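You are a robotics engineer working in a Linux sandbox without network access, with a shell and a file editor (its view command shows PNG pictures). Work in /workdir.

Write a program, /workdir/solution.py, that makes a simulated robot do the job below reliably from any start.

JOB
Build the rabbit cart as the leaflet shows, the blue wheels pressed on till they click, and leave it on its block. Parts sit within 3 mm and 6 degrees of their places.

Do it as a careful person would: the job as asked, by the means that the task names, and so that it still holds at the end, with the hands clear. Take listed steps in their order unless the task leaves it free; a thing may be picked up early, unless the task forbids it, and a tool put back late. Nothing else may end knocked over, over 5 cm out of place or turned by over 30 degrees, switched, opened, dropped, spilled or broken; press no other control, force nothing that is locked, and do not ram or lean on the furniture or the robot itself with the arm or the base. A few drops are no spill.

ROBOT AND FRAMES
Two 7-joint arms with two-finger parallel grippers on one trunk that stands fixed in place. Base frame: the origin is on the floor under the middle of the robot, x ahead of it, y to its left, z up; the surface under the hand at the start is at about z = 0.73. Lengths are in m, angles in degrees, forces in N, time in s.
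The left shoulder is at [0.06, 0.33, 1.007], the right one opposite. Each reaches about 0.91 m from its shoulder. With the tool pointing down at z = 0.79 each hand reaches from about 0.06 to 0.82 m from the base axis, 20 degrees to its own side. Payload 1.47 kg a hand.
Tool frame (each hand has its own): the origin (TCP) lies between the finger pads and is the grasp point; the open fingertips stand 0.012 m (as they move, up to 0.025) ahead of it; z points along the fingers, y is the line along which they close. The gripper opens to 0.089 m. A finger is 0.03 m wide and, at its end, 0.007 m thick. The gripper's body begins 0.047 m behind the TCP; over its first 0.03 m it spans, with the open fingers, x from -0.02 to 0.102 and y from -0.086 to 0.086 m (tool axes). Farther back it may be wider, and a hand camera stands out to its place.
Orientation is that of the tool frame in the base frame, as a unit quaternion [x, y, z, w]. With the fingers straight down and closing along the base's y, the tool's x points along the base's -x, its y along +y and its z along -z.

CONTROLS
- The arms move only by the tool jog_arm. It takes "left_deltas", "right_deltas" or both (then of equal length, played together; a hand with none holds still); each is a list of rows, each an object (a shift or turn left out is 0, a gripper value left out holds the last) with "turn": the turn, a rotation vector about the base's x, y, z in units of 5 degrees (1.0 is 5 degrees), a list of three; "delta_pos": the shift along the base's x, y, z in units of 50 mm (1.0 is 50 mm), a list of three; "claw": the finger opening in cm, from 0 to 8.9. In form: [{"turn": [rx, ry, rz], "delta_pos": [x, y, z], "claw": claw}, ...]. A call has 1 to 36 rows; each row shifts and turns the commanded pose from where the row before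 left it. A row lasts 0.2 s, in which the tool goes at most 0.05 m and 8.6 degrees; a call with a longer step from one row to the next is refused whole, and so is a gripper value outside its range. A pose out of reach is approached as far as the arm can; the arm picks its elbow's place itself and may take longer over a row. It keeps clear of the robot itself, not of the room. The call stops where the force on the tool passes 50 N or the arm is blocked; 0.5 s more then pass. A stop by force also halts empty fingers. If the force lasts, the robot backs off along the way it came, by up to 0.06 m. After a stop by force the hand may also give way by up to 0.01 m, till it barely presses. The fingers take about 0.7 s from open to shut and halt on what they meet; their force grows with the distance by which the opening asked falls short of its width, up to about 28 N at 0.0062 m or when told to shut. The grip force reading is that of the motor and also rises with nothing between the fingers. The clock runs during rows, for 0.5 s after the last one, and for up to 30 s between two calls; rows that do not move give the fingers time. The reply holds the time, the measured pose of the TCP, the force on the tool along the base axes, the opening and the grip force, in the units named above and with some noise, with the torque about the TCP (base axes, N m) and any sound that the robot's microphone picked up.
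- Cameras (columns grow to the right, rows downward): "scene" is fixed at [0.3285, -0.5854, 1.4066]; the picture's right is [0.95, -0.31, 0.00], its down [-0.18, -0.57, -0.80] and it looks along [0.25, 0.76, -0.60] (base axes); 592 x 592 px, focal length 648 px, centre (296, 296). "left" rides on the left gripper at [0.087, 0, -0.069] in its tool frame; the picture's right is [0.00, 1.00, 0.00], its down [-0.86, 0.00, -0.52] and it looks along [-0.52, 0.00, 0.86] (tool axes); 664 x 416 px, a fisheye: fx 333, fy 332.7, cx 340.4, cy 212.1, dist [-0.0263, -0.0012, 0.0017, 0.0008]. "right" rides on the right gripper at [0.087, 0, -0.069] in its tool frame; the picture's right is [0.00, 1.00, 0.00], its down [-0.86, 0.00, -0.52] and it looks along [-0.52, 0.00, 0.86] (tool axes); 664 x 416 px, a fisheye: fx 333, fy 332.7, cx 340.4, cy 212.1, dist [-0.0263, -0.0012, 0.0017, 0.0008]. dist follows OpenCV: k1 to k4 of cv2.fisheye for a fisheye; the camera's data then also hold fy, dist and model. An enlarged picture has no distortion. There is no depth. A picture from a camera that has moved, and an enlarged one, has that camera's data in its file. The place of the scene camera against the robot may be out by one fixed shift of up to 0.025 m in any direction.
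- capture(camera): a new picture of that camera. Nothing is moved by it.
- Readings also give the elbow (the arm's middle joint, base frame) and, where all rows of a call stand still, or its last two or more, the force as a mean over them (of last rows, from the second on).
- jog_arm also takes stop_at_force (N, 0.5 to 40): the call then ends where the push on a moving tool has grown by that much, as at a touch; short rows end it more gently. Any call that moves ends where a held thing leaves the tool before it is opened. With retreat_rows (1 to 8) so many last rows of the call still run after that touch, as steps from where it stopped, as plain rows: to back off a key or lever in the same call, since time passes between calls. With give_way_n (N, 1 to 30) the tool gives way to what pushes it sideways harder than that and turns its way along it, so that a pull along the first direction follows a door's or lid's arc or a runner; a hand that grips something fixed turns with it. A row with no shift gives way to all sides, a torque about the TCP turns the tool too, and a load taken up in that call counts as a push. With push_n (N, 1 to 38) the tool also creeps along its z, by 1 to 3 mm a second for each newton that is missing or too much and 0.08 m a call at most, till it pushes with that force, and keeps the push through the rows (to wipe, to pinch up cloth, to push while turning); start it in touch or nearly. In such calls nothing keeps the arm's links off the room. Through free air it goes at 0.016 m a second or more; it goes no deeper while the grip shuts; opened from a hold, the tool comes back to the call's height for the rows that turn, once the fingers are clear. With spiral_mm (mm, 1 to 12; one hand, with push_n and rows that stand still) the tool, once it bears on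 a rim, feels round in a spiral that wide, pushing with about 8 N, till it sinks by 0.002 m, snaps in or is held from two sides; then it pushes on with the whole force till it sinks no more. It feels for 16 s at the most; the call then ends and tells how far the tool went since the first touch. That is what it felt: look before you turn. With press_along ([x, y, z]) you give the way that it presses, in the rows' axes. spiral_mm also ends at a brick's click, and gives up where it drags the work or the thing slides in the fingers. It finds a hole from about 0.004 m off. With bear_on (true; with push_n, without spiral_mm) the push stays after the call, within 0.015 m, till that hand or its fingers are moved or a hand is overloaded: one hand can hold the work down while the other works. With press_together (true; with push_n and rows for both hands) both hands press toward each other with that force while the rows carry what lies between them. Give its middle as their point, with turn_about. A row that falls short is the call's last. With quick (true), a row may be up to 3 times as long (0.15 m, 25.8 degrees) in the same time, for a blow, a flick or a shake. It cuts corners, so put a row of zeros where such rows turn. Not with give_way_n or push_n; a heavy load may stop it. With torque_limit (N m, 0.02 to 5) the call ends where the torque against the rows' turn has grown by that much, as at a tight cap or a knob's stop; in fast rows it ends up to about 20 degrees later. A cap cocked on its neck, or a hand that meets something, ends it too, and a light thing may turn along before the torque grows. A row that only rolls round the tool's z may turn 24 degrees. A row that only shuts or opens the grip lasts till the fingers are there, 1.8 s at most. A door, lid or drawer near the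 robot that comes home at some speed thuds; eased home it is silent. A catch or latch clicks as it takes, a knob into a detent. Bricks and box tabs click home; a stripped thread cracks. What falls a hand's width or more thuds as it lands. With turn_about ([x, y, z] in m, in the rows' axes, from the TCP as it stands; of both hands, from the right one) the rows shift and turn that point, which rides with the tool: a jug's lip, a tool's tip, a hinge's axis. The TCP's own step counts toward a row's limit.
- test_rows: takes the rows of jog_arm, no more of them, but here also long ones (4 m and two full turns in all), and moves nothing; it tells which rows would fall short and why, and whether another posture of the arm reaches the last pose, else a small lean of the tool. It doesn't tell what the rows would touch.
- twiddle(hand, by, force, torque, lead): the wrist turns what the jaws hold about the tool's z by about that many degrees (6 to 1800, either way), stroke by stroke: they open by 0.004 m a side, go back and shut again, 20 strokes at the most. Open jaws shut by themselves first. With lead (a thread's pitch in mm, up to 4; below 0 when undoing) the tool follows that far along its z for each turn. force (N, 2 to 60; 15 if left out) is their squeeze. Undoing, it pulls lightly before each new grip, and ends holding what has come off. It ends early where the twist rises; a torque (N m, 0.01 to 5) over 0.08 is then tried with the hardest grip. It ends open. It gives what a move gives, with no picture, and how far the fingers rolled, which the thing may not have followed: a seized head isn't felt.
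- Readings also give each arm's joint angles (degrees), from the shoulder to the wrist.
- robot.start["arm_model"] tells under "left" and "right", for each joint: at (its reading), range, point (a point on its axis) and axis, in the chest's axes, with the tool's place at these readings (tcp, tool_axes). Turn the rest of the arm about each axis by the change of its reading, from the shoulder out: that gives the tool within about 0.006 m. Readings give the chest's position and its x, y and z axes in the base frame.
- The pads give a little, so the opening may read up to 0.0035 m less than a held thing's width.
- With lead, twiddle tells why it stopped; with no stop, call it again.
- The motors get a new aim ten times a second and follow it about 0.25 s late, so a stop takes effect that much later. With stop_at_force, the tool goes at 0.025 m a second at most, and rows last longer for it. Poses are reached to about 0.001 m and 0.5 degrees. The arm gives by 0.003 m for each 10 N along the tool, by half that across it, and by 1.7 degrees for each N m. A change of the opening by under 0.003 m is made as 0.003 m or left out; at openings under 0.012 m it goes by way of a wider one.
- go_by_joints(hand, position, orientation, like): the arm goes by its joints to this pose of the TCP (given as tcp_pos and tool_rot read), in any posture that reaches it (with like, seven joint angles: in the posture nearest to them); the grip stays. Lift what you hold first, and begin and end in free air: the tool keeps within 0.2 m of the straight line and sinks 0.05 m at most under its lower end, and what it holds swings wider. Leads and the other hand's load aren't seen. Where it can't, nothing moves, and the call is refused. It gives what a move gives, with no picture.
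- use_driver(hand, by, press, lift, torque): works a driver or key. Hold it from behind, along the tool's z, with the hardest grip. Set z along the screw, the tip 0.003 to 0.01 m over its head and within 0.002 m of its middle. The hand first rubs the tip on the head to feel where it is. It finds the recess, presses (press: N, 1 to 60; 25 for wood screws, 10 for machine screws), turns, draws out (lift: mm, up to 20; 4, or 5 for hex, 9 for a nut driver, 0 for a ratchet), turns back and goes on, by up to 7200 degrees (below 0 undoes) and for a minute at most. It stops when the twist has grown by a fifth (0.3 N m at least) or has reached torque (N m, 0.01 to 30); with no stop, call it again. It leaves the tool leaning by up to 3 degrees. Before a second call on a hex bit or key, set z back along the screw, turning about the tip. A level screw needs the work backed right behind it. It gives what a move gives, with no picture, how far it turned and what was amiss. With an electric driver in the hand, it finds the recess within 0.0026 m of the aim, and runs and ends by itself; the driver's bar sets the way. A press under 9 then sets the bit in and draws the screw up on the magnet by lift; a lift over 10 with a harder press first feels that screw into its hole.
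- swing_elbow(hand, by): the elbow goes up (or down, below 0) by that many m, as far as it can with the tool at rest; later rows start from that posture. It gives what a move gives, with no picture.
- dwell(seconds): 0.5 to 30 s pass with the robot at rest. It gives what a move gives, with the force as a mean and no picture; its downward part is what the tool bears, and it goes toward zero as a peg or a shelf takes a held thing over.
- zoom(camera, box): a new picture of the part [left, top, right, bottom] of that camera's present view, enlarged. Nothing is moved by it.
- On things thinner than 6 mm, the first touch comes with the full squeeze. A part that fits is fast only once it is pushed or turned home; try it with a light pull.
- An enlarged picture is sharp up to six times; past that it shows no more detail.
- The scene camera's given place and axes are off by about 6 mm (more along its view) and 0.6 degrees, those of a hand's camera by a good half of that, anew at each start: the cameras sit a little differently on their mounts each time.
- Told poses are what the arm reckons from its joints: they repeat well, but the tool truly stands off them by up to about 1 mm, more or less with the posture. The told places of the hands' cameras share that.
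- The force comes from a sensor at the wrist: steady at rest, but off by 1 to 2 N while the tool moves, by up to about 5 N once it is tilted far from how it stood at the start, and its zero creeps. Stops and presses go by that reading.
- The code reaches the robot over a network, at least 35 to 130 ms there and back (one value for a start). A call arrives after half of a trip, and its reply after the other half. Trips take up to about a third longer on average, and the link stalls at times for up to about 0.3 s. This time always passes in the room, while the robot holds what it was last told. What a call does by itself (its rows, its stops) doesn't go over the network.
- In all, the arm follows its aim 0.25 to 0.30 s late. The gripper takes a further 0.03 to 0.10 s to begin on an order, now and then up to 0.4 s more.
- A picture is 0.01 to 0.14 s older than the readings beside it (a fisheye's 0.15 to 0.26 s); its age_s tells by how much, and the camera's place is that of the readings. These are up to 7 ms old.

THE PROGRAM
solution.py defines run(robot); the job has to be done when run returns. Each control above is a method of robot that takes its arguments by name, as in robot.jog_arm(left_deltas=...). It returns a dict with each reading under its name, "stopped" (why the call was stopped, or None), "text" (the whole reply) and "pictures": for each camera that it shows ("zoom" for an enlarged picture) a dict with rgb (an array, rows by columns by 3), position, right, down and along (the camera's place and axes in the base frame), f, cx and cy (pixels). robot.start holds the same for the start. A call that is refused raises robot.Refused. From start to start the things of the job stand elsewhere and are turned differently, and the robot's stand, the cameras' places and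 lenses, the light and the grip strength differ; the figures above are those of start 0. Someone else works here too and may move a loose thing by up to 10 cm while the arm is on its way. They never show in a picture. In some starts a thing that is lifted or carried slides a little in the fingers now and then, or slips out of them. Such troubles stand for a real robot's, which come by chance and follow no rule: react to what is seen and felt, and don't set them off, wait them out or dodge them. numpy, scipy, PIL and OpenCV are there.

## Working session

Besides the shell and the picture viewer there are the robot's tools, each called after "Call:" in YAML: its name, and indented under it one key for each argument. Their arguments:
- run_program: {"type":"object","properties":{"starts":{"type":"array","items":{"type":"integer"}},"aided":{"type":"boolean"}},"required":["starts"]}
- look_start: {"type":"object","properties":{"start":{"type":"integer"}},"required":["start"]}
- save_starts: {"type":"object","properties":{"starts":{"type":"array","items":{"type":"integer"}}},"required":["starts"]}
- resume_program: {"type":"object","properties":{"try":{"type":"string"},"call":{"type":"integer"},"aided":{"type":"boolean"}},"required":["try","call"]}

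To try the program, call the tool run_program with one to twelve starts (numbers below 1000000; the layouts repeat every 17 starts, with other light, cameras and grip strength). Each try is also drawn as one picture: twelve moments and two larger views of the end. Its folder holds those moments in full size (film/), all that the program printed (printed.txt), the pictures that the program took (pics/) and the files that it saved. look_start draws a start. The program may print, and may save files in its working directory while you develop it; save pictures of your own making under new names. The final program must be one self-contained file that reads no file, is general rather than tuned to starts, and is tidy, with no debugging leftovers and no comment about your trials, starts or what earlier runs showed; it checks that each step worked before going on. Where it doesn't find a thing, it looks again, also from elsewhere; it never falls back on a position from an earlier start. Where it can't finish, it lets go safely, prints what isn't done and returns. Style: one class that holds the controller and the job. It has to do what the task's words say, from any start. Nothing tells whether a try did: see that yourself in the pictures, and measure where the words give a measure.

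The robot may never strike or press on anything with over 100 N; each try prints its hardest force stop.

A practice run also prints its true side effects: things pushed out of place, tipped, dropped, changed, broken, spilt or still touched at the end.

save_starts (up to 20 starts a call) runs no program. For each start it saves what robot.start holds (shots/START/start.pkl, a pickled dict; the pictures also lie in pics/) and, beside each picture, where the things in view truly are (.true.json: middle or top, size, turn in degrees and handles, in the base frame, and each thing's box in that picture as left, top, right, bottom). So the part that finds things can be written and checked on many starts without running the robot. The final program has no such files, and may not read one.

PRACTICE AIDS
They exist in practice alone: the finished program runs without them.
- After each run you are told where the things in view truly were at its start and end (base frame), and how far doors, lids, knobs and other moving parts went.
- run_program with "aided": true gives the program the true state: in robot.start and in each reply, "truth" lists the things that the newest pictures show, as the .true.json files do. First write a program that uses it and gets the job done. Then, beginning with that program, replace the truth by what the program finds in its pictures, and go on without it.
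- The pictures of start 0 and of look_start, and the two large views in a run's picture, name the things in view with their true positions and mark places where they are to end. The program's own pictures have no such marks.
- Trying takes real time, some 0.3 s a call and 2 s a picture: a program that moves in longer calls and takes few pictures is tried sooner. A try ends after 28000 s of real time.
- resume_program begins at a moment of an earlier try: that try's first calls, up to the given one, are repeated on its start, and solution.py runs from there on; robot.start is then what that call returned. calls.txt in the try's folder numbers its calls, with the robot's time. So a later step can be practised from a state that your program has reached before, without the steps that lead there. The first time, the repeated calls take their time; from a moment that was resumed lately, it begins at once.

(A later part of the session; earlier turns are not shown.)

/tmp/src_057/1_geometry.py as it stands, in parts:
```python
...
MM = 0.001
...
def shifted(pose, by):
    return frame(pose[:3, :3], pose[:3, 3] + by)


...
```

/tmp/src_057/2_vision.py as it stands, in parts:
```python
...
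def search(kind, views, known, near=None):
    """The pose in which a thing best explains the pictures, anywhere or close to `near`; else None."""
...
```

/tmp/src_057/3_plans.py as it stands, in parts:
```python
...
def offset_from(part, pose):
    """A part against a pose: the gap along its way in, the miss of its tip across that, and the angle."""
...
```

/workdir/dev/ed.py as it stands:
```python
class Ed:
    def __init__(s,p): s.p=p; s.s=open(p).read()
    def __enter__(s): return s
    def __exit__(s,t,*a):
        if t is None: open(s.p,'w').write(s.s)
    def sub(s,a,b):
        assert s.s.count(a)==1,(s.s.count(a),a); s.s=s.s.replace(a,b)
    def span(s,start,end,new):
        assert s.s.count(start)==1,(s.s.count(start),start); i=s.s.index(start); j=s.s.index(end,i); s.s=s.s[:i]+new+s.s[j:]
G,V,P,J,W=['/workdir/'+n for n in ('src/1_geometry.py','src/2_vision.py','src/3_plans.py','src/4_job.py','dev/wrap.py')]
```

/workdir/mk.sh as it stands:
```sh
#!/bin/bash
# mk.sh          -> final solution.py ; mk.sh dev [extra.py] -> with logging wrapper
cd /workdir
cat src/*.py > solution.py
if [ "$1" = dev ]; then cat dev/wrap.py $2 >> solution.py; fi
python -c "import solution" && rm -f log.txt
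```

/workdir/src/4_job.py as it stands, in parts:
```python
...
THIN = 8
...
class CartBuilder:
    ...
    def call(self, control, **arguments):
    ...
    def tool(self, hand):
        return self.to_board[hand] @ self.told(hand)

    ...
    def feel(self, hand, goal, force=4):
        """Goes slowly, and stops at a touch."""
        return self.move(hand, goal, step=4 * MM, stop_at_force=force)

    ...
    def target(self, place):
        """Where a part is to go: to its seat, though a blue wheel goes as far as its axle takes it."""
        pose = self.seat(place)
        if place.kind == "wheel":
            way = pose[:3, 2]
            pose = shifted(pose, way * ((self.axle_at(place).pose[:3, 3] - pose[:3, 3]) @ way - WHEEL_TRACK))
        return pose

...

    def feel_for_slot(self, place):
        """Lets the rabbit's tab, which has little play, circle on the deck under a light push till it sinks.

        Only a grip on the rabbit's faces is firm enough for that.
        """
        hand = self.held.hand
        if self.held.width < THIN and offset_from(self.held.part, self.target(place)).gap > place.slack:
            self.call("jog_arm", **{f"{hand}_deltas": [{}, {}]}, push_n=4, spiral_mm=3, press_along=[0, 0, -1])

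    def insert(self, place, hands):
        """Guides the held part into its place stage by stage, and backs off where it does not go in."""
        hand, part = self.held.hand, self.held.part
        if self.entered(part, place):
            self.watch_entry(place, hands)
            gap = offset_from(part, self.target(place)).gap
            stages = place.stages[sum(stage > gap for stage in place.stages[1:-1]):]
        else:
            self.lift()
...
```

Call:
run_program:
  starts: [172,173,174,175,176,177,178,179,180,181]

```text
start 172: the program ran to its end; ended at 543 s after 379 calls; force stops 0; side effects: none; picture: runs/057_start172/film.png
truly, at the start (base frame, m): red wheel axle middle [0.61, 0.205, 0.775], turned 90.0 degrees; wooden carrot middle [0.7, -0.24, 0.787], turned -90.0 degrees; red wheel axle middle [0.61, 0.06, 0.775], turned 90.0 degrees; wooden carrot middle [0.775, -0.24, 0.787], turned -90.0 degrees; rabbit driver middle [0.611, -0.195, 0.796], turned -90.0 degrees; blue wheel middle [0.61, -0.061, 0.775], turned -64.0 degrees; blue wheel middle [0.61, -0.126, 0.775], turned -64.0 degrees
truly, at the end (base frame, m): red wheel axle middle [0.713, 0.001, 0.78], turned 164.0 degrees; wooden carrot middle [0.797, -0.015, 0.833], turned -90.0 degrees; red wheel axle middle [0.804, 0.001, 0.78], turned -1.0 degrees; wooden carrot middle [0.796, 0.015, 0.833], turned -100.0 degrees; rabbit driver middle [0.729, 0.001, 0.846], turned -91.0 degrees; blue wheel middle [0.803, -0.045, 0.78], turned -1.0 degrees; blue wheel middle [0.713, -0.045, 0.78], turned 0.0 degrees; cart body middle [0.759, 0.0, 0.798], turned -91.0 degrees; cart board middle [0.715, 0.0, 0.757], turned -90.0 degrees
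The rabbit cart is built.
clock 542.9 cpu 102 wall 1152 looks 85 MB 306

start 173: the program ran to its end; ended at 465 s after 319 calls; force stops 0; side effects: none; picture: runs/057_start173/film.png
truly, at the start (base frame, m): red wheel axle middle [0.56, 0.255, 0.775], turned 90.0 degrees; wooden carrot middle [0.65, -0.19, 0.787], turned -90.0 degrees; red wheel axle middle [0.56, 0.11, 0.775], turned 90.0 degrees; wooden carrot middle [0.725, -0.19, 0.787], turned -90.0 degrees; rabbit driver middle [0.561, -0.145, 0.796], turned -90.0 degrees; blue wheel middle [0.56, -0.011, 0.775], turned -64.0 degrees; blue wheel middle [0.56, -0.076, 0.775], turned -64.0 degrees
truly, at the end (base frame, m): red wheel axle middle [0.665, 0.051, 0.78], turned 174.0 degrees; wooden carrot middle [0.747, 0.034, 0.833], turned -90.0 degrees; red wheel axle middle [0.754, 0.051, 0.78], turned 180.0 degrees; wooden carrot middle [0.748, 0.064, 0.833], turned -90.0 degrees; rabbit driver middle [0.68, 0.051, 0.846], turned -92.0 degrees; blue wheel middle [0.754, 0.005, 0.78], turned 0.0 degrees; blue wheel middle [0.664, 0.005, 0.78], turned 179.0 degrees; cart body middle [0.709, 0.05, 0.798], turned -91.0 degrees; cart board middle [0.665, 0.05, 0.757], turned -90.0 degrees
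The rabbit cart is built.
clock 465.2 cpu 97 wall 993 looks 77 MB 305

start 174: the program ran to its end; ended at 496 s after 334 calls; force stops 0; side effects: none; picture: runs/057_start174/film.png
truly, at the start (base frame, m): red wheel axle middle [0.56, 0.255, 0.775], turned 90.0 degrees; wooden carrot middle [0.65, -0.19, 0.787], turned -90.0 degrees; red wheel axle middle [0.56, 0.11, 0.775], turned 90.0 degrees; wooden carrot middle [0.725, -0.19, 0.787], turned -90.0 degrees; rabbit driver middle [0.561, -0.145, 0.796], turned -90.0 degrees; blue wheel middle [0.56, -0.011, 0.775], turned -64.0 degrees; blue wheel middle [0.56, -0.076, 0.775], turned -64.0 degrees
truly, at the end (base frame, m): red wheel axle middle [0.666, 0.052, 0.78], turned -176.0 degrees; wooden carrot middle [0.75, 0.036, 0.833], turned -80.0 degrees; red wheel axle middle [0.756, 0.052, 0.78], turned -173.0 degrees; wooden carrot middle [0.75, 0.066, 0.833], turned -90.0 degrees; rabbit driver middle [0.682, 0.051, 0.846], turned -90.0 degrees; blue wheel middle [0.756, 0.006, 0.78], turned 0.0 degrees; blue wheel middle [0.666, 0.006, 0.78], turned 178.0 degrees; cart body middle [0.711, 0.051, 0.798], turned -90.0 degrees; cart board middle [0.665, 0.05, 0.757], turned -90.0 degrees
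The rabbit cart is built.
clock 495.7 cpu 93 wall 1046 looks 77 MB 305

start 175: the program ran to its end; ended at 511 s after 348 calls; force stops 0; side effects: none; picture: runs/057_start175/film.png
truly, at the start (base frame, m): red wheel axle middle [0.51, 0.205, 0.775], turned 90.0 degrees; wooden carrot middle [0.6, -0.24, 0.787], turned -90.0 degrees; red wheel axle middle [0.51, 0.06, 0.775], turned 90.0 degrees; wooden carrot middle [0.675, -0.24, 0.787], turned -90.0 degrees; rabbit driver middle [0.511, -0.195, 0.796], turned -90.0 degrees; blue wheel middle [0.51, -0.061, 0.775], turned -64.0 degrees; blue wheel middle [0.51, -0.126, 0.775], turned -64.0 degrees; cart body middle [0.66, 0.0, 0.798], turned -90.0 degrees
truly, at the end (base frame, m): red wheel axle middle [0.614, 0.001, 0.78], turned 179.0 degrees; wooden carrot middle [0.697, -0.016, 0.833], turned -90.0 degrees; red wheel axle middle [0.704, 0.002, 0.78], turned -165.0 degrees; wooden carrot middle [0.697, 0.015, 0.833], turned -90.0 degrees; rabbit driver middle [0.63, 0.0, 0.846], turned -90.0 degrees; blue wheel middle [0.703, -0.044, 0.78], turned 179.0 degrees; blue wheel middle [0.614, -0.045, 0.78], turned 1.0 degrees; cart body middle [0.659, 0.0, 0.798], turned -90.0 degrees; cart board middle [0.615, 0.0, 0.757], turned -90.0 degrees
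The rabbit cart is built.
clock 510.7 cpu 102 wall 1094 looks 89 MB 311

start 176: the program ran to its end; ended at 577 s after 386 calls; force stops 0; side effects: none; picture: runs/057_start176/film.png
truly, at the start (base frame, m): red wheel axle middle [0.61, 0.205, 0.775], turned 90.0 degrees; wooden carrot middle [0.7, -0.24, 0.787], turned -90.0 degrees; red wheel axle middle [0.61, 0.06, 0.775], turned 90.0 degrees; wooden carrot middle [0.775, -0.24, 0.787], turned -90.0 degrees; rabbit driver middle [0.611, -0.195, 0.796], turned -90.0 degrees; blue wheel middle [0.61, -0.061, 0.775], turned -64.0 degrees; blue wheel middle [0.61, -0.126, 0.775], turned -64.0 degrees
truly, at the end (base frame, m): red wheel axle middle [0.715, 0.001, 0.78], turned -178.0 degrees; wooden carrot middle [0.799, -0.014, 0.833], turned -90.0 degrees; red wheel axle middle [0.806, 0.001, 0.78], turned 0.0 degrees; wooden carrot middle [0.799, 0.015, 0.833], turned -109.0 degrees; rabbit driver middle [0.731, 0.0, 0.846], turned -90.0 degrees; blue wheel middle [0.805, -0.045, 0.78], turned 0.0 degrees; blue wheel middle [0.715, -0.045, 0.78], turned 180.0 degrees; cart body middle [0.76, 0.0, 0.798], turned -90.0 degrees; cart board middle [0.715, 0.0, 0.757], turned -90.0 degrees
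The rabbit cart is built.
clock 576.5 cpu 98 wall 1160 looks 87 MB 304

start 177: the program ran to its end; ended at 474 s after 323 calls; force stops 0; side effects: none; picture: runs/057_start177/film.png
truly, at the start (base frame, m): red wheel axle middle [0.51, 0.155, 0.775], turned 90.0 degrees; wooden carrot middle [0.6, -0.29, 0.787], turned -90.0 degrees; red wheel axle middle [0.51, 0.01, 0.775], turned 90.0 degrees; wooden carrot middle [0.675, -0.29, 0.787], turned -90.0 degrees; rabbit driver middle [0.511, -0.245, 0.796], turned -90.0 degrees; blue wheel middle [0.51, -0.111, 0.775], turned -64.0 degrees; blue wheel middle [0.51, -0.176, 0.775], turned -64.0 degrees
truly, at the end (base frame, m): red wheel axle middle [0.615, -0.049, 0.78], turned -170.0 degrees; wooden carrot middle [0.699, -0.065, 0.833], turned -80.0 degrees; red wheel axle middle [0.705, -0.049, 0.78], turned -174.0 degrees; wooden carrot middle [0.698, -0.035, 0.833], turned -101.0 degrees; rabbit driver middle [0.631, -0.051, 0.846], turned -90.0 degrees; blue wheel middle [0.706, -0.095, 0.78], turned -180.0 degrees; blue wheel middle [0.615, -0.095, 0.78], turned 2.0 degrees; cart body middle [0.66, -0.05, 0.798], turned -90.0 degrees; cart board middle [0.615, -0.05, 0.757], turned -90.0 degrees
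The rabbit cart is built.
clock 473.6 cpu 94 wall 1037 looks 77 MB 305

start 178: the program ran to its end; ended at 523 s after 353 calls; force stops 0; side effects: none; picture: runs/057_start178/film.png
truly, at the start (base frame, m): red wheel axle middle [0.41, 0.155, 0.775], turned 90.0 degrees; wooden carrot middle [0.5, -0.29, 0.787], turned -90.0 degrees; red wheel axle middle [0.41, 0.01, 0.775], turned 90.0 degrees; wooden carrot middle [0.575, -0.29, 0.787], turned -90.0 degrees; rabbit driver middle [0.411, -0.245, 0.796], turned -90.0 degrees; blue wheel middle [0.41, -0.111, 0.775], turned -64.0 degrees; blue wheel middle [0.41, -0.176, 0.775], turned -64.0 degrees; cart body middle [0.56, -0.05, 0.798], turned -90.0 degrees; cart board middle [0.515, -0.05, 0.757], turned -90.0 degrees
truly, at the end (base frame, m): red wheel axle middle [0.515, -0.049, 0.78], turned -172.0 degrees; wooden carrot middle [0.598, -0.065, 0.833], turned -90.0 degrees; red wheel axle middle [0.605, -0.048, 0.78], turned -175.0 degrees; wooden carrot middle [0.598, -0.035, 0.833], turned -100.0 degrees; rabbit driver middle [0.531, -0.05, 0.846], turned -90.0 degrees; blue wheel middle [0.606, -0.094, 0.78], turned 1.0 degrees; blue wheel middle [0.515, -0.095, 0.78], turned -180.0 degrees; cart body middle [0.56, -0.05, 0.798], turned -90.0 degrees; cart board middle [0.515, -0.05, 0.757], turned -90.0 degrees
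The rabbit cart is built.
clock 522.7 cpu 110 wall 1109 looks 87 MB 604

start 179: the program ran to its end; ended at 479 s after 342 calls; force stops 0; side effects: none; picture: runs/057_start179/film.png
truly, at the start (base frame, m): red wheel axle middle [0.41, 0.205, 0.775], turned 90.0 degrees; wooden carrot middle [0.5, -0.24, 0.787], turned -90.0 degrees; red wheel axle middle [0.41, 0.06, 0.775], turned 90.0 degrees; wooden carrot middle [0.575, -0.24, 0.787], turned -90.0 degrees; rabbit driver middle [0.411, -0.195, 0.796], turned -90.0 degrees; blue wheel middle [0.41, -0.061, 0.775], turned -64.0 degrees; blue wheel middle [0.41, -0.126, 0.775], turned -64.0 degrees; cart body middle [0.56, 0.0, 0.798], turned -90.0 degrees; cart board middle [0.515, 0.0, 0.757], turned -90.0 degrees
truly, at the end (base frame, m): red wheel axle middle [0.516, 0.002, 0.78], turned -174.0 degrees; wooden carrot middle [0.598, -0.015, 0.833], turned -90.0 degrees; red wheel axle middle [0.606, 0.002, 0.78], turned 0.0 degrees; wooden carrot middle [0.599, 0.015, 0.833], turned -100.0 degrees; rabbit driver middle [0.532, 0.0, 0.846], turned -90.0 degrees; blue wheel middle [0.606, -0.044, 0.78], turned 0.0 degrees; blue wheel middle [0.516, -0.044, 0.78], turned 180.0 degrees; cart body middle [0.561, 0.0, 0.798], turned -90.0 degrees; cart board middle [0.515, 0.0, 0.757], turned -90.0 degrees
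The rabbit cart is built.
clock 479.0 cpu 98 wall 1059 looks 87 MB 316

start 180: the program ran to its end; ended at 477 s after 329 calls; force stops 0; side effects: none; picture: runs/057_start180/film.png
truly, at the start (base frame, m): red wheel axle middle [0.41, 0.105, 0.775], turned 90.0 degrees; wooden carrot middle [0.5, -0.34, 0.787], turned -90.0 degrees; red wheel axle middle [0.41, -0.04, 0.775], turned 90.0 degrees; wooden carrot middle [0.575, -0.34, 0.787], turned -90.0 degrees; rabbit driver middle [0.411, -0.295, 0.796], turned -90.0 degrees; blue wheel middle [0.41, -0.161, 0.775], turned -64.0 degrees; blue wheel middle [0.41, -0.226, 0.775], turned -64.0 degrees; cart body middle [0.56, -0.1, 0.798], turned -90.0 degrees; cart board middle [0.515, -0.1, 0.757], turned -90.0 degrees
truly, at the end (base frame, m): red wheel axle middle [0.516, -0.098, 0.78], turned -172.0 degrees; wooden carrot middle [0.598, -0.115, 0.833], turned -90.0 degrees; red wheel axle middle [0.605, -0.098, 0.78], turned -169.0 degrees; wooden carrot middle [0.599, -0.085, 0.833], turned -90.0 degrees; rabbit driver middle [0.531, -0.1, 0.846], turned -90.0 degrees; blue wheel middle [0.605, -0.144, 0.78], turned 0.0 degrees; blue wheel middle [0.516, -0.144, 0.78], turned 0.0 degrees; cart body middle [0.561, -0.1, 0.798], turned -90.0 degrees; cart board middle [0.515, -0.1, 0.757], turned -90.0 degrees; cart leaflet middle [0.839, 0.002, 0.863], turned -80.0 degrees
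The rabbit cart is built.
clock 477.1 cpu 93 wall 1035 looks 79 MB 303

start 181: the program ran to its end; ended at 518 s after 351 calls; force stops 0; side effects: none; picture: runs/057_start181/film.png
truly, at the start (base frame, m): red wheel axle middle [0.41, 0.155, 0.775], turned 90.0 degrees; wooden carrot middle [0.5, -0.29, 0.787], turned -90.0 degrees; red wheel axle middle [0.41, 0.01, 0.775], turned 90.0 degrees; wooden carrot middle [0.575, -0.29, 0.787], turned -90.0 degrees; rabbit driver middle [0.411, -0.245, 0.796], turned -90.0 degrees; blue wheel middle [0.41, -0.111, 0.775], turned -64.0 degrees; blue wheel middle [0.41, -0.176, 0.775], turned -64.0 degrees; cart body middle [0.56, -0.05, 0.798], turned -90.0 degrees; cart board middle [0.515, -0.05, 0.757], turned -90.0 degrees
truly, at the end (base frame, m): red wheel axle middle [0.516, -0.048, 0.78], turned -164.0 degrees; wooden carrot middle [0.599, -0.064, 0.833], turned -90.0 degrees; red wheel axle middle [0.605, -0.047, 0.78], turned -163.0 degrees; wooden carrot middle [0.598, -0.035, 0.833], turned -90.0 degrees; rabbit driver middle [0.531, -0.049, 0.846], turned -90.0 degrees; blue wheel middle [0.605, -0.093, 0.78], turned 0.0 degrees; blue wheel middle [0.515, -0.094, 0.78], turned 0.0 degrees; cart body middle [0.56, -0.049, 0.798], turned -90.0 degrees; cart board middle [0.515, -0.05, 0.757], turned -90.0 degrees
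The rabbit cart is built.
clock 517.9 cpu 102 wall 1093 looks 90 MB 306
```

```bash
cd /workdir && cat > dev/health.py <<'E'
import sys,glob,re
for r in sorted(glob.glob('/workdir/runs/%s*'%sys.argv[1])):
    L=open(r+'/log.txt').read().split('\n'); cur=None; lu={}
    for l in L:
        m=re.search(r' insert the (.*?) [\[(]',l)
        if m: cur=m[1]; lu[cur]=lu.get(cur,0)
        if '=line_up' in l: lu[cur]+=1
    T='\n'.join(L)
    base={'axle':3,'wheel':1,'rabbit':1,'carrot':1}
    extra={k:v-base[k.split()[-1]] for k,v in lu.items() if v!=base[k.split()[-1]]}
    print(r[-3:],'extra',extra,'press',re.findall(r'=press (\w)',T),'spiral',T.count('feel_for_slot'),'unloc',T.count('UNLOC'),'near',len(re.findall(r'search \w+ near',T)),'stops',len(re.findall('stopped:',T)),'unreach',T.count('unreachable'),'body',re.findall(r'\n +body \[(.*?)\]',T)[-1])
E
python dev/health.py 05[67]; grep -n "near" runs/057_start178/log.txt | cut -c1-200
```

```text
162 extra {} press ['T', 'T'] spiral 0 unloc 0 near 0 stops 0 unreach 0 body 45.8  0.5 -0.2
163 extra {} press ['T', 'T', 'F'] spiral 1 unloc 0 near 0 stops 1 unreach 0 body 44.9  0.1 -0.2
164 extra {} press ['T', 'T'] spiral 0 unloc 0 near 0 stops 0 unreach 0 body 45.5  0.  -0.2
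165 extra {'rabbit': 2} press ['T', 'T'] spiral 3 unloc 0 near 1 stops 7 unreach 0 body 43.5  0.1 -0.2
166 extra {} press ['T', 'T'] spiral 1 unloc 0 near 0 stops 1 unreach 0 body 44.6  0.1 -0.2
167 extra {} press ['T', 'T'] spiral 1 unloc 0 near 0 stops 2 unreach 0 body 46.7  0.1 -0.2
168 extra {} press ['T', 'T'] spiral 1 unloc 0 near 0 stops 2 unreach 0 body 44.9 -0.4 -0.2
169 extra {} press ['T', 'T'] spiral 1 unloc 0 near 0 stops 2 unreach 0 body 44.  -0.1 -0.2
170 extra {} press ['T', 'T'] spiral 1 unloc 0 near 0 stops 2 unreach 0 body 45.  -0.3 -0.3
171 extra {} press ['T', 'T'] spiral 0 unloc 0 near 0 stops 0 unreach 0 body 44.9  0.  -0.2
172 extra {} press ['T', 'T', 'F'] spiral 1 unloc 0 near 0 stops 1 unreach 4 body 43.8  0.2 -0.2
173 extra {} press ['T', 'T'] spiral 1 unloc 0 near 1 stops 1 unreach 1 body 44.5  0.  -0.2
174 extra {} press ['T', 'T'] spiral 1 unloc 0 near 0 stops 2 unreach 1 body 46.5  0.5 -0.2
175 extra {'rear blue wheel': 2} press ['T', 'T'] spiral 1 unloc 0 near 0 stops 4 unreach 0 body 44.5 -0.3 -0.3
176 extra {} press ['T', 'T', 'F'] spiral 1 unloc 0 near 0 stops 1 unreach 6 body 45.5  0.3 -0.2
177 extra {} press ['T', 'T'] spiral 1 unloc 0 near 0 stops 2 unreach 0 body 45.6 -0.2 -0.2
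178 extra {} press ['T', 'T'] spiral 1 unloc 0 near 0 stops 2 unreach 0 body 45.3  0.2 -0.1
179 extra {} press ['T', 'T'] spiral 1 unloc 0 near 1 stops 2 unreach 0 body 46.1  0.  -0.3
180 extra {} press ['T', 'T'] spiral 1 unloc 0 near 0 stops 1 unreach 0 body 45.9 -0.1 -0.2
181 extra {'front blue wheel': 2} press ['T', 'T'] spiral 1 unloc 0 near 0 stops 4 unreach 0 body 45.8  0.6 -0.2
```

```bash
cd /workdir && for s in 056_start163 057_start172 057_start176; do echo == $s; grep -nE "=watch_entry|=press|fit_part|mount_wheel|feel_for_slot|=survey|^ +body" runs/$s/log.txt | sed -E "s/grip .* body/body/; s/z\[.*x\[/x[/" | cut -c1-140 | awk '/front blue wheel/{f=1} f' | head -24; done
```

```text
== 056_start163
252: 243.3 mount_wheel the front blue wheel
286: 269.7   =watch_entry {'gap': 27.6, 'miss': 13.87, 'angle': 0.52} body [44.8  0.6  0.4] x[57.3  0.2  0.3] 1.2s
295: 273.2    =watch_entry {'gap': 15.58, 'miss': 0.74, 'angle': 0.31} body [44.7  0.7  0.5] x[57.3  0.1  0.1] 1.2s
304: 276.3   =watch_entry {'gap': 1.76, 'miss': 0.55, 'angle': 0.16} body [44.6  0.7  0.1] x[57.3  0.2 -0. ] 1.3s
338: 317.5  =press True 0.1s
346: 320.9 fit_part the rabbit
368: 349.6   =watch_entry {'gap': 66.48, 'miss': 0.94, 'angle': 0.57} body [45.7  0.6 -0.2] x[57.3  0.4  0. ] 1.4s
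375: 358.0    =watch_entry {'gap': 23.44, 'miss': 0.37, 'angle': 0.6} body [45.6  0.6 -0.1] x[57.3  0.3 -0. ] 1.0s
379: 360.5   feel_for_slot the rabbit
384: 379.5   =watch_entry {'gap': -0.07, 'miss': 0.08, 'angle': 1.05} body [42.8 -0.2 -0.3] x[57.3  0.   0.4] 1.1s
391: 385.0 mount_wheel the front blue wheel
421: 423.2  =press False 0.0s
429: 426.4 fit_part the first carrot
450: 450.5   =watch_entry {'gap': 54.02, 'miss': 0.54, 'angle': 0.37} body [45.   0.2 -0.1] x[57.3 -0.2 -0. ] 1.0s
457: 454.1    =watch_entry {'gap': 28.26, 'miss': 0.24, 'angle': 0.17} body [44.9  0.  -0.2] x[57.3 -0.2 -0.1] 1.0s
465: 457.6   =watch_entry {'gap': 1.7, 'miss': 0.88, 'angle': 0.08} body [45.   0.2 -0.1] x[57.3 -0.2  0. ] 1.6s
472: 462.5 fit_part the second carrot
491: 485.4  !! fit_part the carrot slipped out of the fingers
521: 512.8 =survey 
522:        body [45.  -0.  -0.2] x[57.3 -0.1  0. ] 
530: 512.8 fit_part the second carrot
551: 548.5   =watch_entry {'gap': 53.87, 'miss': 0.35, 'angle': 3.0} body [45.1 -0.1 -0.1] x[57.3 -0.1 -0. ] 0.9s
558: 553.1    =watch_entry {'gap': 27.36, 'miss': 0.72, 'angle': 0.9} body [45.1 -0.1 -0.1] x[57.3 -0.1 -0. ] 1.2s
565: 556.9   =watch_entry {'gap': 2.72, 'miss': 0.69, 'angle': 1.2} body [45.  -0.  -0.1] x[57.3 -0.1 -0. ] 1.0s
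== 057_start172
259: 252.0 mount_wheel the front blue wheel
293: 280.3   =watch_entry {'gap': 27.56, 'miss': 14.15, 'angle': 0.28} body [44.4 -0.   0.5] x[57.3  0.1  0.2] 1.1s
302: 283.5    =watch_entry {'gap': 14.89, 'miss': 1.15, 'angle': 0.73} body [44.1 -0.8  0.2] x[57.3  0.2 -0.1] 1.1s
311: 285.9    =watch_entry {'gap': 15.02, 'miss': 0.19, 'angle': 0.21} body [44.1 -0.7  0.2] x[57.3  0.2 -0. ] 1.3s
320: 289.1   =watch_entry {'gap': 1.34, 'miss': 0.36, 'angle': 0.31} body [44.  -0.1  0.1] x[57.3  0.2 -0.1] 1.0s
357: 332.8  =press True 0.1s
365: 336.0 fit_part the rabbit
386: 363.9   =watch_entry {'gap': 65.94, 'miss': 0.94, 'angle': 0.49} body [44.3  0.2 -0.1] x[57.3  0.5  0. ] 1.3s
393: 372.1    =watch_entry {'gap': 23.96, 'miss': 0.25, 'angle': 0.61} body [44.2  0.2  0. ] x[57.3  0.5 -0.1] 1.3s
397: 374.8   feel_for_slot the rabbit
402: 393.4   =watch_entry {'gap': 0.2, 'miss': 0.26, 'angle': 1.44} body [43.3  0.1 -0.3] x[57.3 -0.7  0.1] 1.4s
409: 398.7 mount_wheel the front blue wheel
439: 437.9  =press False 0.0s
447: 441.1 fit_part the first carrot
468: 466.6   =watch_entry {'gap': 52.8, 'miss': 1.74, 'angle': 0.06} body [43.7  0.3 -0.2] x[57.3 -1.  -0.1] 1.0s
475: 470.1    =watch_entry {'gap': 27.5, 'miss': 0.32, 'angle': 0.25} body [43.8  0.4 -0.1] x[57.3 -1.   0. ] 1.1s
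482: 473.6   =watch_entry {'gap': 3.35, 'miss': 0.75, 'angle': 0.52} body [43.8  0.5 -0.2] x[57.3 -0.9  0.1] 1.0s
489: 477.9 fit_part the second carrot
510: 505.1   =watch_entry {'gap': 53.0, 'miss': 0.32, 'angle': 0.41} body [43.8  0.5 -0. ] x[57.3 -1.  -0. ] 1.1s
517: 508.7    =watch_entry {'gap': 28.5, 'miss': 0.31, 'angle': 0.42} body [43.8  0.4 -0. ] x[57.3 -1.  -0. ] 1.2s
524: 512.4   =watch_entry {'gap': 1.38, 'miss': 0.26, 'angle': 0.39} body [43.8  0.4 -0. ] x[57.3 -1.   0. ] 1.2s
555: 542.9 =survey 
556:        body [43.8  0.2 -0.2] x[57.3 -0.9 -0. ] 
== 057_start176
284: 279.2 mount_wheel the front blue wheel
318: 306.6   =watch_entry {'gap': 27.97, 'miss': 14.39, 'angle': 0.44} body [43.3 -0.   0.3] x[57.3  0.2  0. ] 1.0s
328: 309.9    =watch_entry {'gap': 14.97, 'miss': 0.24, 'angle': 0.33} body [43.8 -0.4  0.6] x[57.3  0.3  0.5] 1.1s
337: 313.1   =watch_entry {'gap': 1.42, 'miss': 0.34, 'angle': 0.31} body [43.  -0.2  0.1] x[57.3  0.2 -0.2] 1.0s
372: 357.1  =press True 0.1s
380: 360.3 fit_part the rabbit
401: 390.9   =watch_entry {'gap': 66.33, 'miss': 1.68, 'angle': 0.63} body [44.   0.4 -0.1] x[57.3 -0.1  0. ] 1.2s
408: 399.4    =watch_entry {'gap': 24.31, 'miss': 0.44, 'angle': 1.13} body [44.   0.5 -0.1] x[57.3 -0.1 -0. ] 1.1s
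412: 402.4   feel_for_slot the rabbit
417: 421.0   =watch_entry {'gap': 0.02, 'miss': 0.36, 'angle': 1.32} body [43.4  0.5 -0.1] x[57.3 -0.5  0.5] 1.1s
424: 426.4 fit_part the first carrot
447: 458.9   =watch_entry {'gap': 53.59, 'miss': 0.95, 'angle': 0.16} body [42.9  0.7 -0. ] x[57.3 -0.9 -0.2] 0.9s
454: 462.5    =watch_entry {'gap': 27.64, 'miss': 0.44, 'angle': 0.58} body [43.1  0.8  0. ] x[57.3 -0.8 -0.1] 1.1s
461: 466.3   =watch_entry {'gap': 1.74, 'miss': 0.21, 'angle': 0.47} body [43.   0.6  0.2] x[57.3 -0.9 -0.2] 1.1s
468: 470.9 mount_wheel the front blue wheel
498: 507.0  =press False 0.0s
506: 510.6 fit_part the second carrot
527: 537.5   =watch_entry {'gap': 53.82, 'miss': 1.24, 'angle': 0.77} body [45.5  0.5 -0.1] x[57.3 -0.3 -0.1] 1.2s
534: 541.4    =watch_entry {'gap': 28.32, 'miss': 0.75, 'angle': 0.23} body [45.5  0.6 -0.1] x[57.3 -0.2  0. ] 0.9s
541: 545.0   =watch_entry {'gap': 1.98, 'miss': 0.7, 'angle': 0.28} body [45.5  0.5 -0.1] x[57.3 -0.2  0. ] 0.8s
572: 576.5 =survey 
573:        body [45.5  0.3 -0.2] x[57.3 -0.2 -0. ] 
```

```bash
cd /workdir && cat > dev/sp.py <<'E'
import sys,glob,re,numpy as np
def nums(s): return [float(x) for x in re.findall(r'-?\d+\.?\d*',s)]
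rows=[]
for r in sorted(glob.glob('/workdir/runs/05[3-9]*')+glob.glob('/workdir/runs/06*')):
    try: L=open(r+'/log.txt').read().split('\n')
    except OSError: continue
    for i,l in enumerate(L):
        if 'feel_for_slot' in l and len(sys.argv)<2 or 'feel_for_slot' in l and r.split('/')[-1]>sys.argv[1]:
            f=L[i-1]; e=nums(re.search(r'e \[(.*?)\]',f)[1]); F=nums(re.search(r'F \[(.*?)\]',f)[1])
            b0=next(x for x in L[i::-1] if '=watch_entry' in x); b1=next(x for x in L[i:] if '=watch_entry' in x)
            B=lambda x:np.array(nums(re.search(r'body \[(.*?)\]',x)[1]))
            rows.append((e[2],r[-3:],F,float(b1.split()[0])-float(l.split()[0]),(B(b1)-B(b0))[:2].round(1),re.search(r'\{.*\}',b1)[0]))
for x in sorted(rows,key=lambda x:x[0]): print('gap %.1f'%x[0],x[1],x[2],'t %.1f'%x[3],x[4],x[5])
E
python dev/sp.py
```

```text
gap 0.0 173 [-0.3, 0.1, 0.8] t 0.0 [-0.2  0.1] {'gap': 0.03, 'miss': 0.28, 'angle': 0.82}
gap 0.2 161 [-0.1, 0.1, 0.7] t 0.0 [ 0.1 -0.4] {'gap': 0.6, 'miss': 1.21, 'angle': 0.96}
gap 0.2 180 [0.5, -0.7, 1.0] t 0.0 [ 0.  -0.2] {'gap': -0.18, 'miss': 0.42, 'angle': 0.2}
gap 0.3 144 [0.3, -0.1, 1.7] t 0.0 [-0.1 -0.2] {'gap': 0.21, 'miss': 0.31, 'angle': 0.16}
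gap 0.5 166 [0.1, 0.2, 0.9] t 0.0 [ 0.  -0.2] {'gap': 0.32, 'miss': 0.5, 'angle': 0.33}
gap 15.8 176 [-0.0, 0.1, -0.9] t 18.6 [-0.6  0. ] {'gap': 0.02, 'miss': 0.36, 'angle': 1.32}
gap 16.2 163 [-0.1, 0.1, 0.0] t 19.0 [-2.8 -0.8] {'gap': -0.07, 'miss': 0.08, 'angle': 1.05}
gap 16.3 132 [-0.5, -0.1, 0.5] t 18.8 [-4.1  0. ] {'gap': 0.34, 'miss': 0.58, 'angle': 1.08}
gap 16.4 160 [-0.3, 0.6, -0.7] t 18.8 [-0.8 -0.1] {'gap': 0.36, 'miss': 0.29, 'angle': 1.07}
gap 16.6 135 [0.4, -0.2, -0.2] t 18.8 [-2.8  0.1] {'gap': 0.05, 'miss': 0.35, 'angle': 1.01}
gap 16.6 172 [1.3, -1.1, 1.3] t 18.6 [-0.9 -0.1] {'gap': 0.2, 'miss': 0.26, 'angle': 1.44}
gap 17.3 133 [-0.3, 0.2, 0.5] t 3.9 [ 0.1 -0.1] {'gap': 0.11, 'miss': 0.33, 'angle': 0.68}
gap 18.9 142 [-0.4, 0.0, 0.7] t 3.9 [-0.1 -0.1] {'gap': -0.22, 'miss': 0.21, 'angle': 0.22}
gap 19.1 141 [0.1, -0.0, 0.0] t 5.4 [-0.2 -0.6] {'gap': -0.24, 'miss': 0.64, 'angle': 0.41}
gap 19.5 147 [0.7, -0.0, -0.6] t 13.9 [ 1.6 -0.7] {'gap': -0.01, 'miss': 0.62, 'angle': 1.8}
gap 19.6 134 [-0.3, 0.1, -0.4] t 5.8 [-0.6 -0.3] {'gap': 4.03, 'miss': 0.53, 'angle': 1.97}
gap 19.6 177 [-0.6, 0.3, 0.5] t 5.7 [0.3 0.1] {'gap': -0.2, 'miss': 0.44, 'angle': 1.03}
gap 19.6 178 [0.0, 0.5, 1.5] t 6.1 [-0.5 -0.2] {'gap': -0.36, 'miss': 0.49, 'angle': 0.46}
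gap 19.6 179 [-0.0, -0.1, 0.9] t 5.9 [ 0.6 -0.5] {'gap': -0.38, 'miss': 0.66, 'angle': 0.56}
gap 19.7 134 [-0.8, 0.2, 0.9] t 6.0 [-1.8 -0.6] {'gap': -0.1, 'miss': 0.2, 'angle': 0.63}
gap 19.7 137 [0.4, 0.7, -0.4] t 4.2 [0.5 0. ] {'gap': 0.32, 'miss': 0.42, 'angle': 0.56}
gap 19.7 150 [-0.5, 0.3, 1.3] t 5.8 [ 0.3 -0.2] {'gap': -0.08, 'miss': 0.3, 'angle': 1.19}
gap 19.7 158 [0.4, 0.1, 0.1] t 4.4 [0.4 0.2] {'gap': 0.45, 'miss': 1.04, 'angle': 0.73}
gap 19.7 175 [0.3, 0.3, 0.5] t 6.2 [-0.2 -1. ] {'gap': 0.03, 'miss': 0.12, 'angle': 1.07}
gap 19.8 139 [0.1, -0.5, 1.2] t 6.2 [-0.4 -0.2] {'gap': -0.08, 'miss': 0.27, 'angle': 1.46}
gap 19.8 168 [-0.7, 0.6, 1.1] t 6.0 [ 0.2 -0.4] {'gap': -0.17, 'miss': 0.37, 'angle': 1.09}
gap 19.8 169 [-0.4, 0.3, -0.3] t 9.9 [-0.9 -0.3] {'gap': -0.29, 'miss': 0.31, 'angle': 0.53}
gap 19.9 136 [0.8, 0.1, 0.8] t 6.2 [0.6 0.5] {'gap': -0.07, 'miss': 0.24, 'angle': 1.34}
gap 19.9 138 [-0.3, 0.7, 0.0] t 3.8 [ 0.6 -0.5] {'gap': 0.28, 'miss': 0.53, 'angle': 0.35}
gap 19.9 152 [0.4, 0.1, 0.0] t 19.1 [-2.8 -0.2] {'gap': 0.06, 'miss': 0.15, 'angle': 0.95}
gap 19.9 170 [-0.3, -0.6, 0.6] t 6.3 [-0.2 -0.5] {'gap': -0.22, 'miss': 0.22, 'angle': 1.06}
gap 20.0 151 [0.5, 1.1, 0.0] t 4.8 [-0.4 -0.1] {'gap': -0.2, 'miss': 0.28, 'angle': 0.23}
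gap 20.0 155 [0.1, 0.1, 0.3] t 18.8 [0.3 0. ] {'gap': 0.19, 'miss': 0.52, 'angle': 1.25}
gap 20.0 174 [-0.2, 0.2, 1.4] t 5.0 [1.8 0.1] {'gap': 0.33, 'miss': 0.14, 'angle': 1.11}
gap 20.1 143 [-0.1, -0.1, 1.3] t 5.6 [-0.1 -0.2] {'gap': -0.33, 'miss': 0.84, 'angle': 0.8}
gap 20.1 157 [0.2, -0.2, 1.1] t 4.9 [0.5 0.1] {'gap': 0.3, 'miss': 0.7, 'angle': 0.49}
gap 20.2 165 [-0.5, -0.3, 1.5] t 5.7 [-0.6 -0.3] {'gap': 11.01, 'miss': 1.4, 'angle': 2.32}
gap 20.2 181 [-0.7, 0.0, 1.6] t 8.3 [0.2 0.1] {'gap': 0.93, 'miss': 1.13, 'angle': 1.28}
gap 20.3 167 [-0.1, -0.2, 1.0] t 5.3 [1.4 0. ] {'gap': 0.49, 'miss': 0.7, 'angle': 0.76}
gap 20.4 165 [0.1, -0.1, 0.3] t 7.4 [-0.5  0.5] {'gap': 6.19, 'miss': 1.7, 'angle': 2.03}
gap 20.5 132 [-0.8, -0.4, 1.5] t 6.7 [-0.1  0.2] {'gap': 5.0, 'miss': 0.72, 'angle': 1.7}
gap 20.5 165 [-0.2, -0.0, 0.4] t 6.7 [-0.6 -0.4] {'gap': 1.44, 'miss': 0.99, 'angle': 1.24}
```

```bash
cd /workdir && python - <<'E'
exec(open('/workdir/dev/ed.py').read())
with Ed(J) as e:
    e.span('    def feel_for_slot(self, place):','    def insert(','''    def feel_for_slot(self, place):
        """Pushes on if the rabbit's tab, which has little play, only rubs in its slot.

        If it stands on the rim, it circles there under a light push till it sinks; only a grip on the rabbit's
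        faces is firm enough for that.
        """
        hand, gap = self.held.hand, offset_from(self.held.part, self.target(place)).gap
        if place.slack < gap < place.entry - 2.5:
            self.feel(hand, shifted(self.tool(hand), -gap * MM * Z), 5)
        elif gap > place.slack and self.held.width < THIN:
            self.call("jog_arm", **{f"{hand}_deltas": [{}, {}]}, push_n=4, spiral_mm=3, press_along=[0, 0, -1])

''')
E
rm -rf /tmp/src_058; cp -r src /tmp/src_058; ./mk.sh dev
```

```text
(no output)
```

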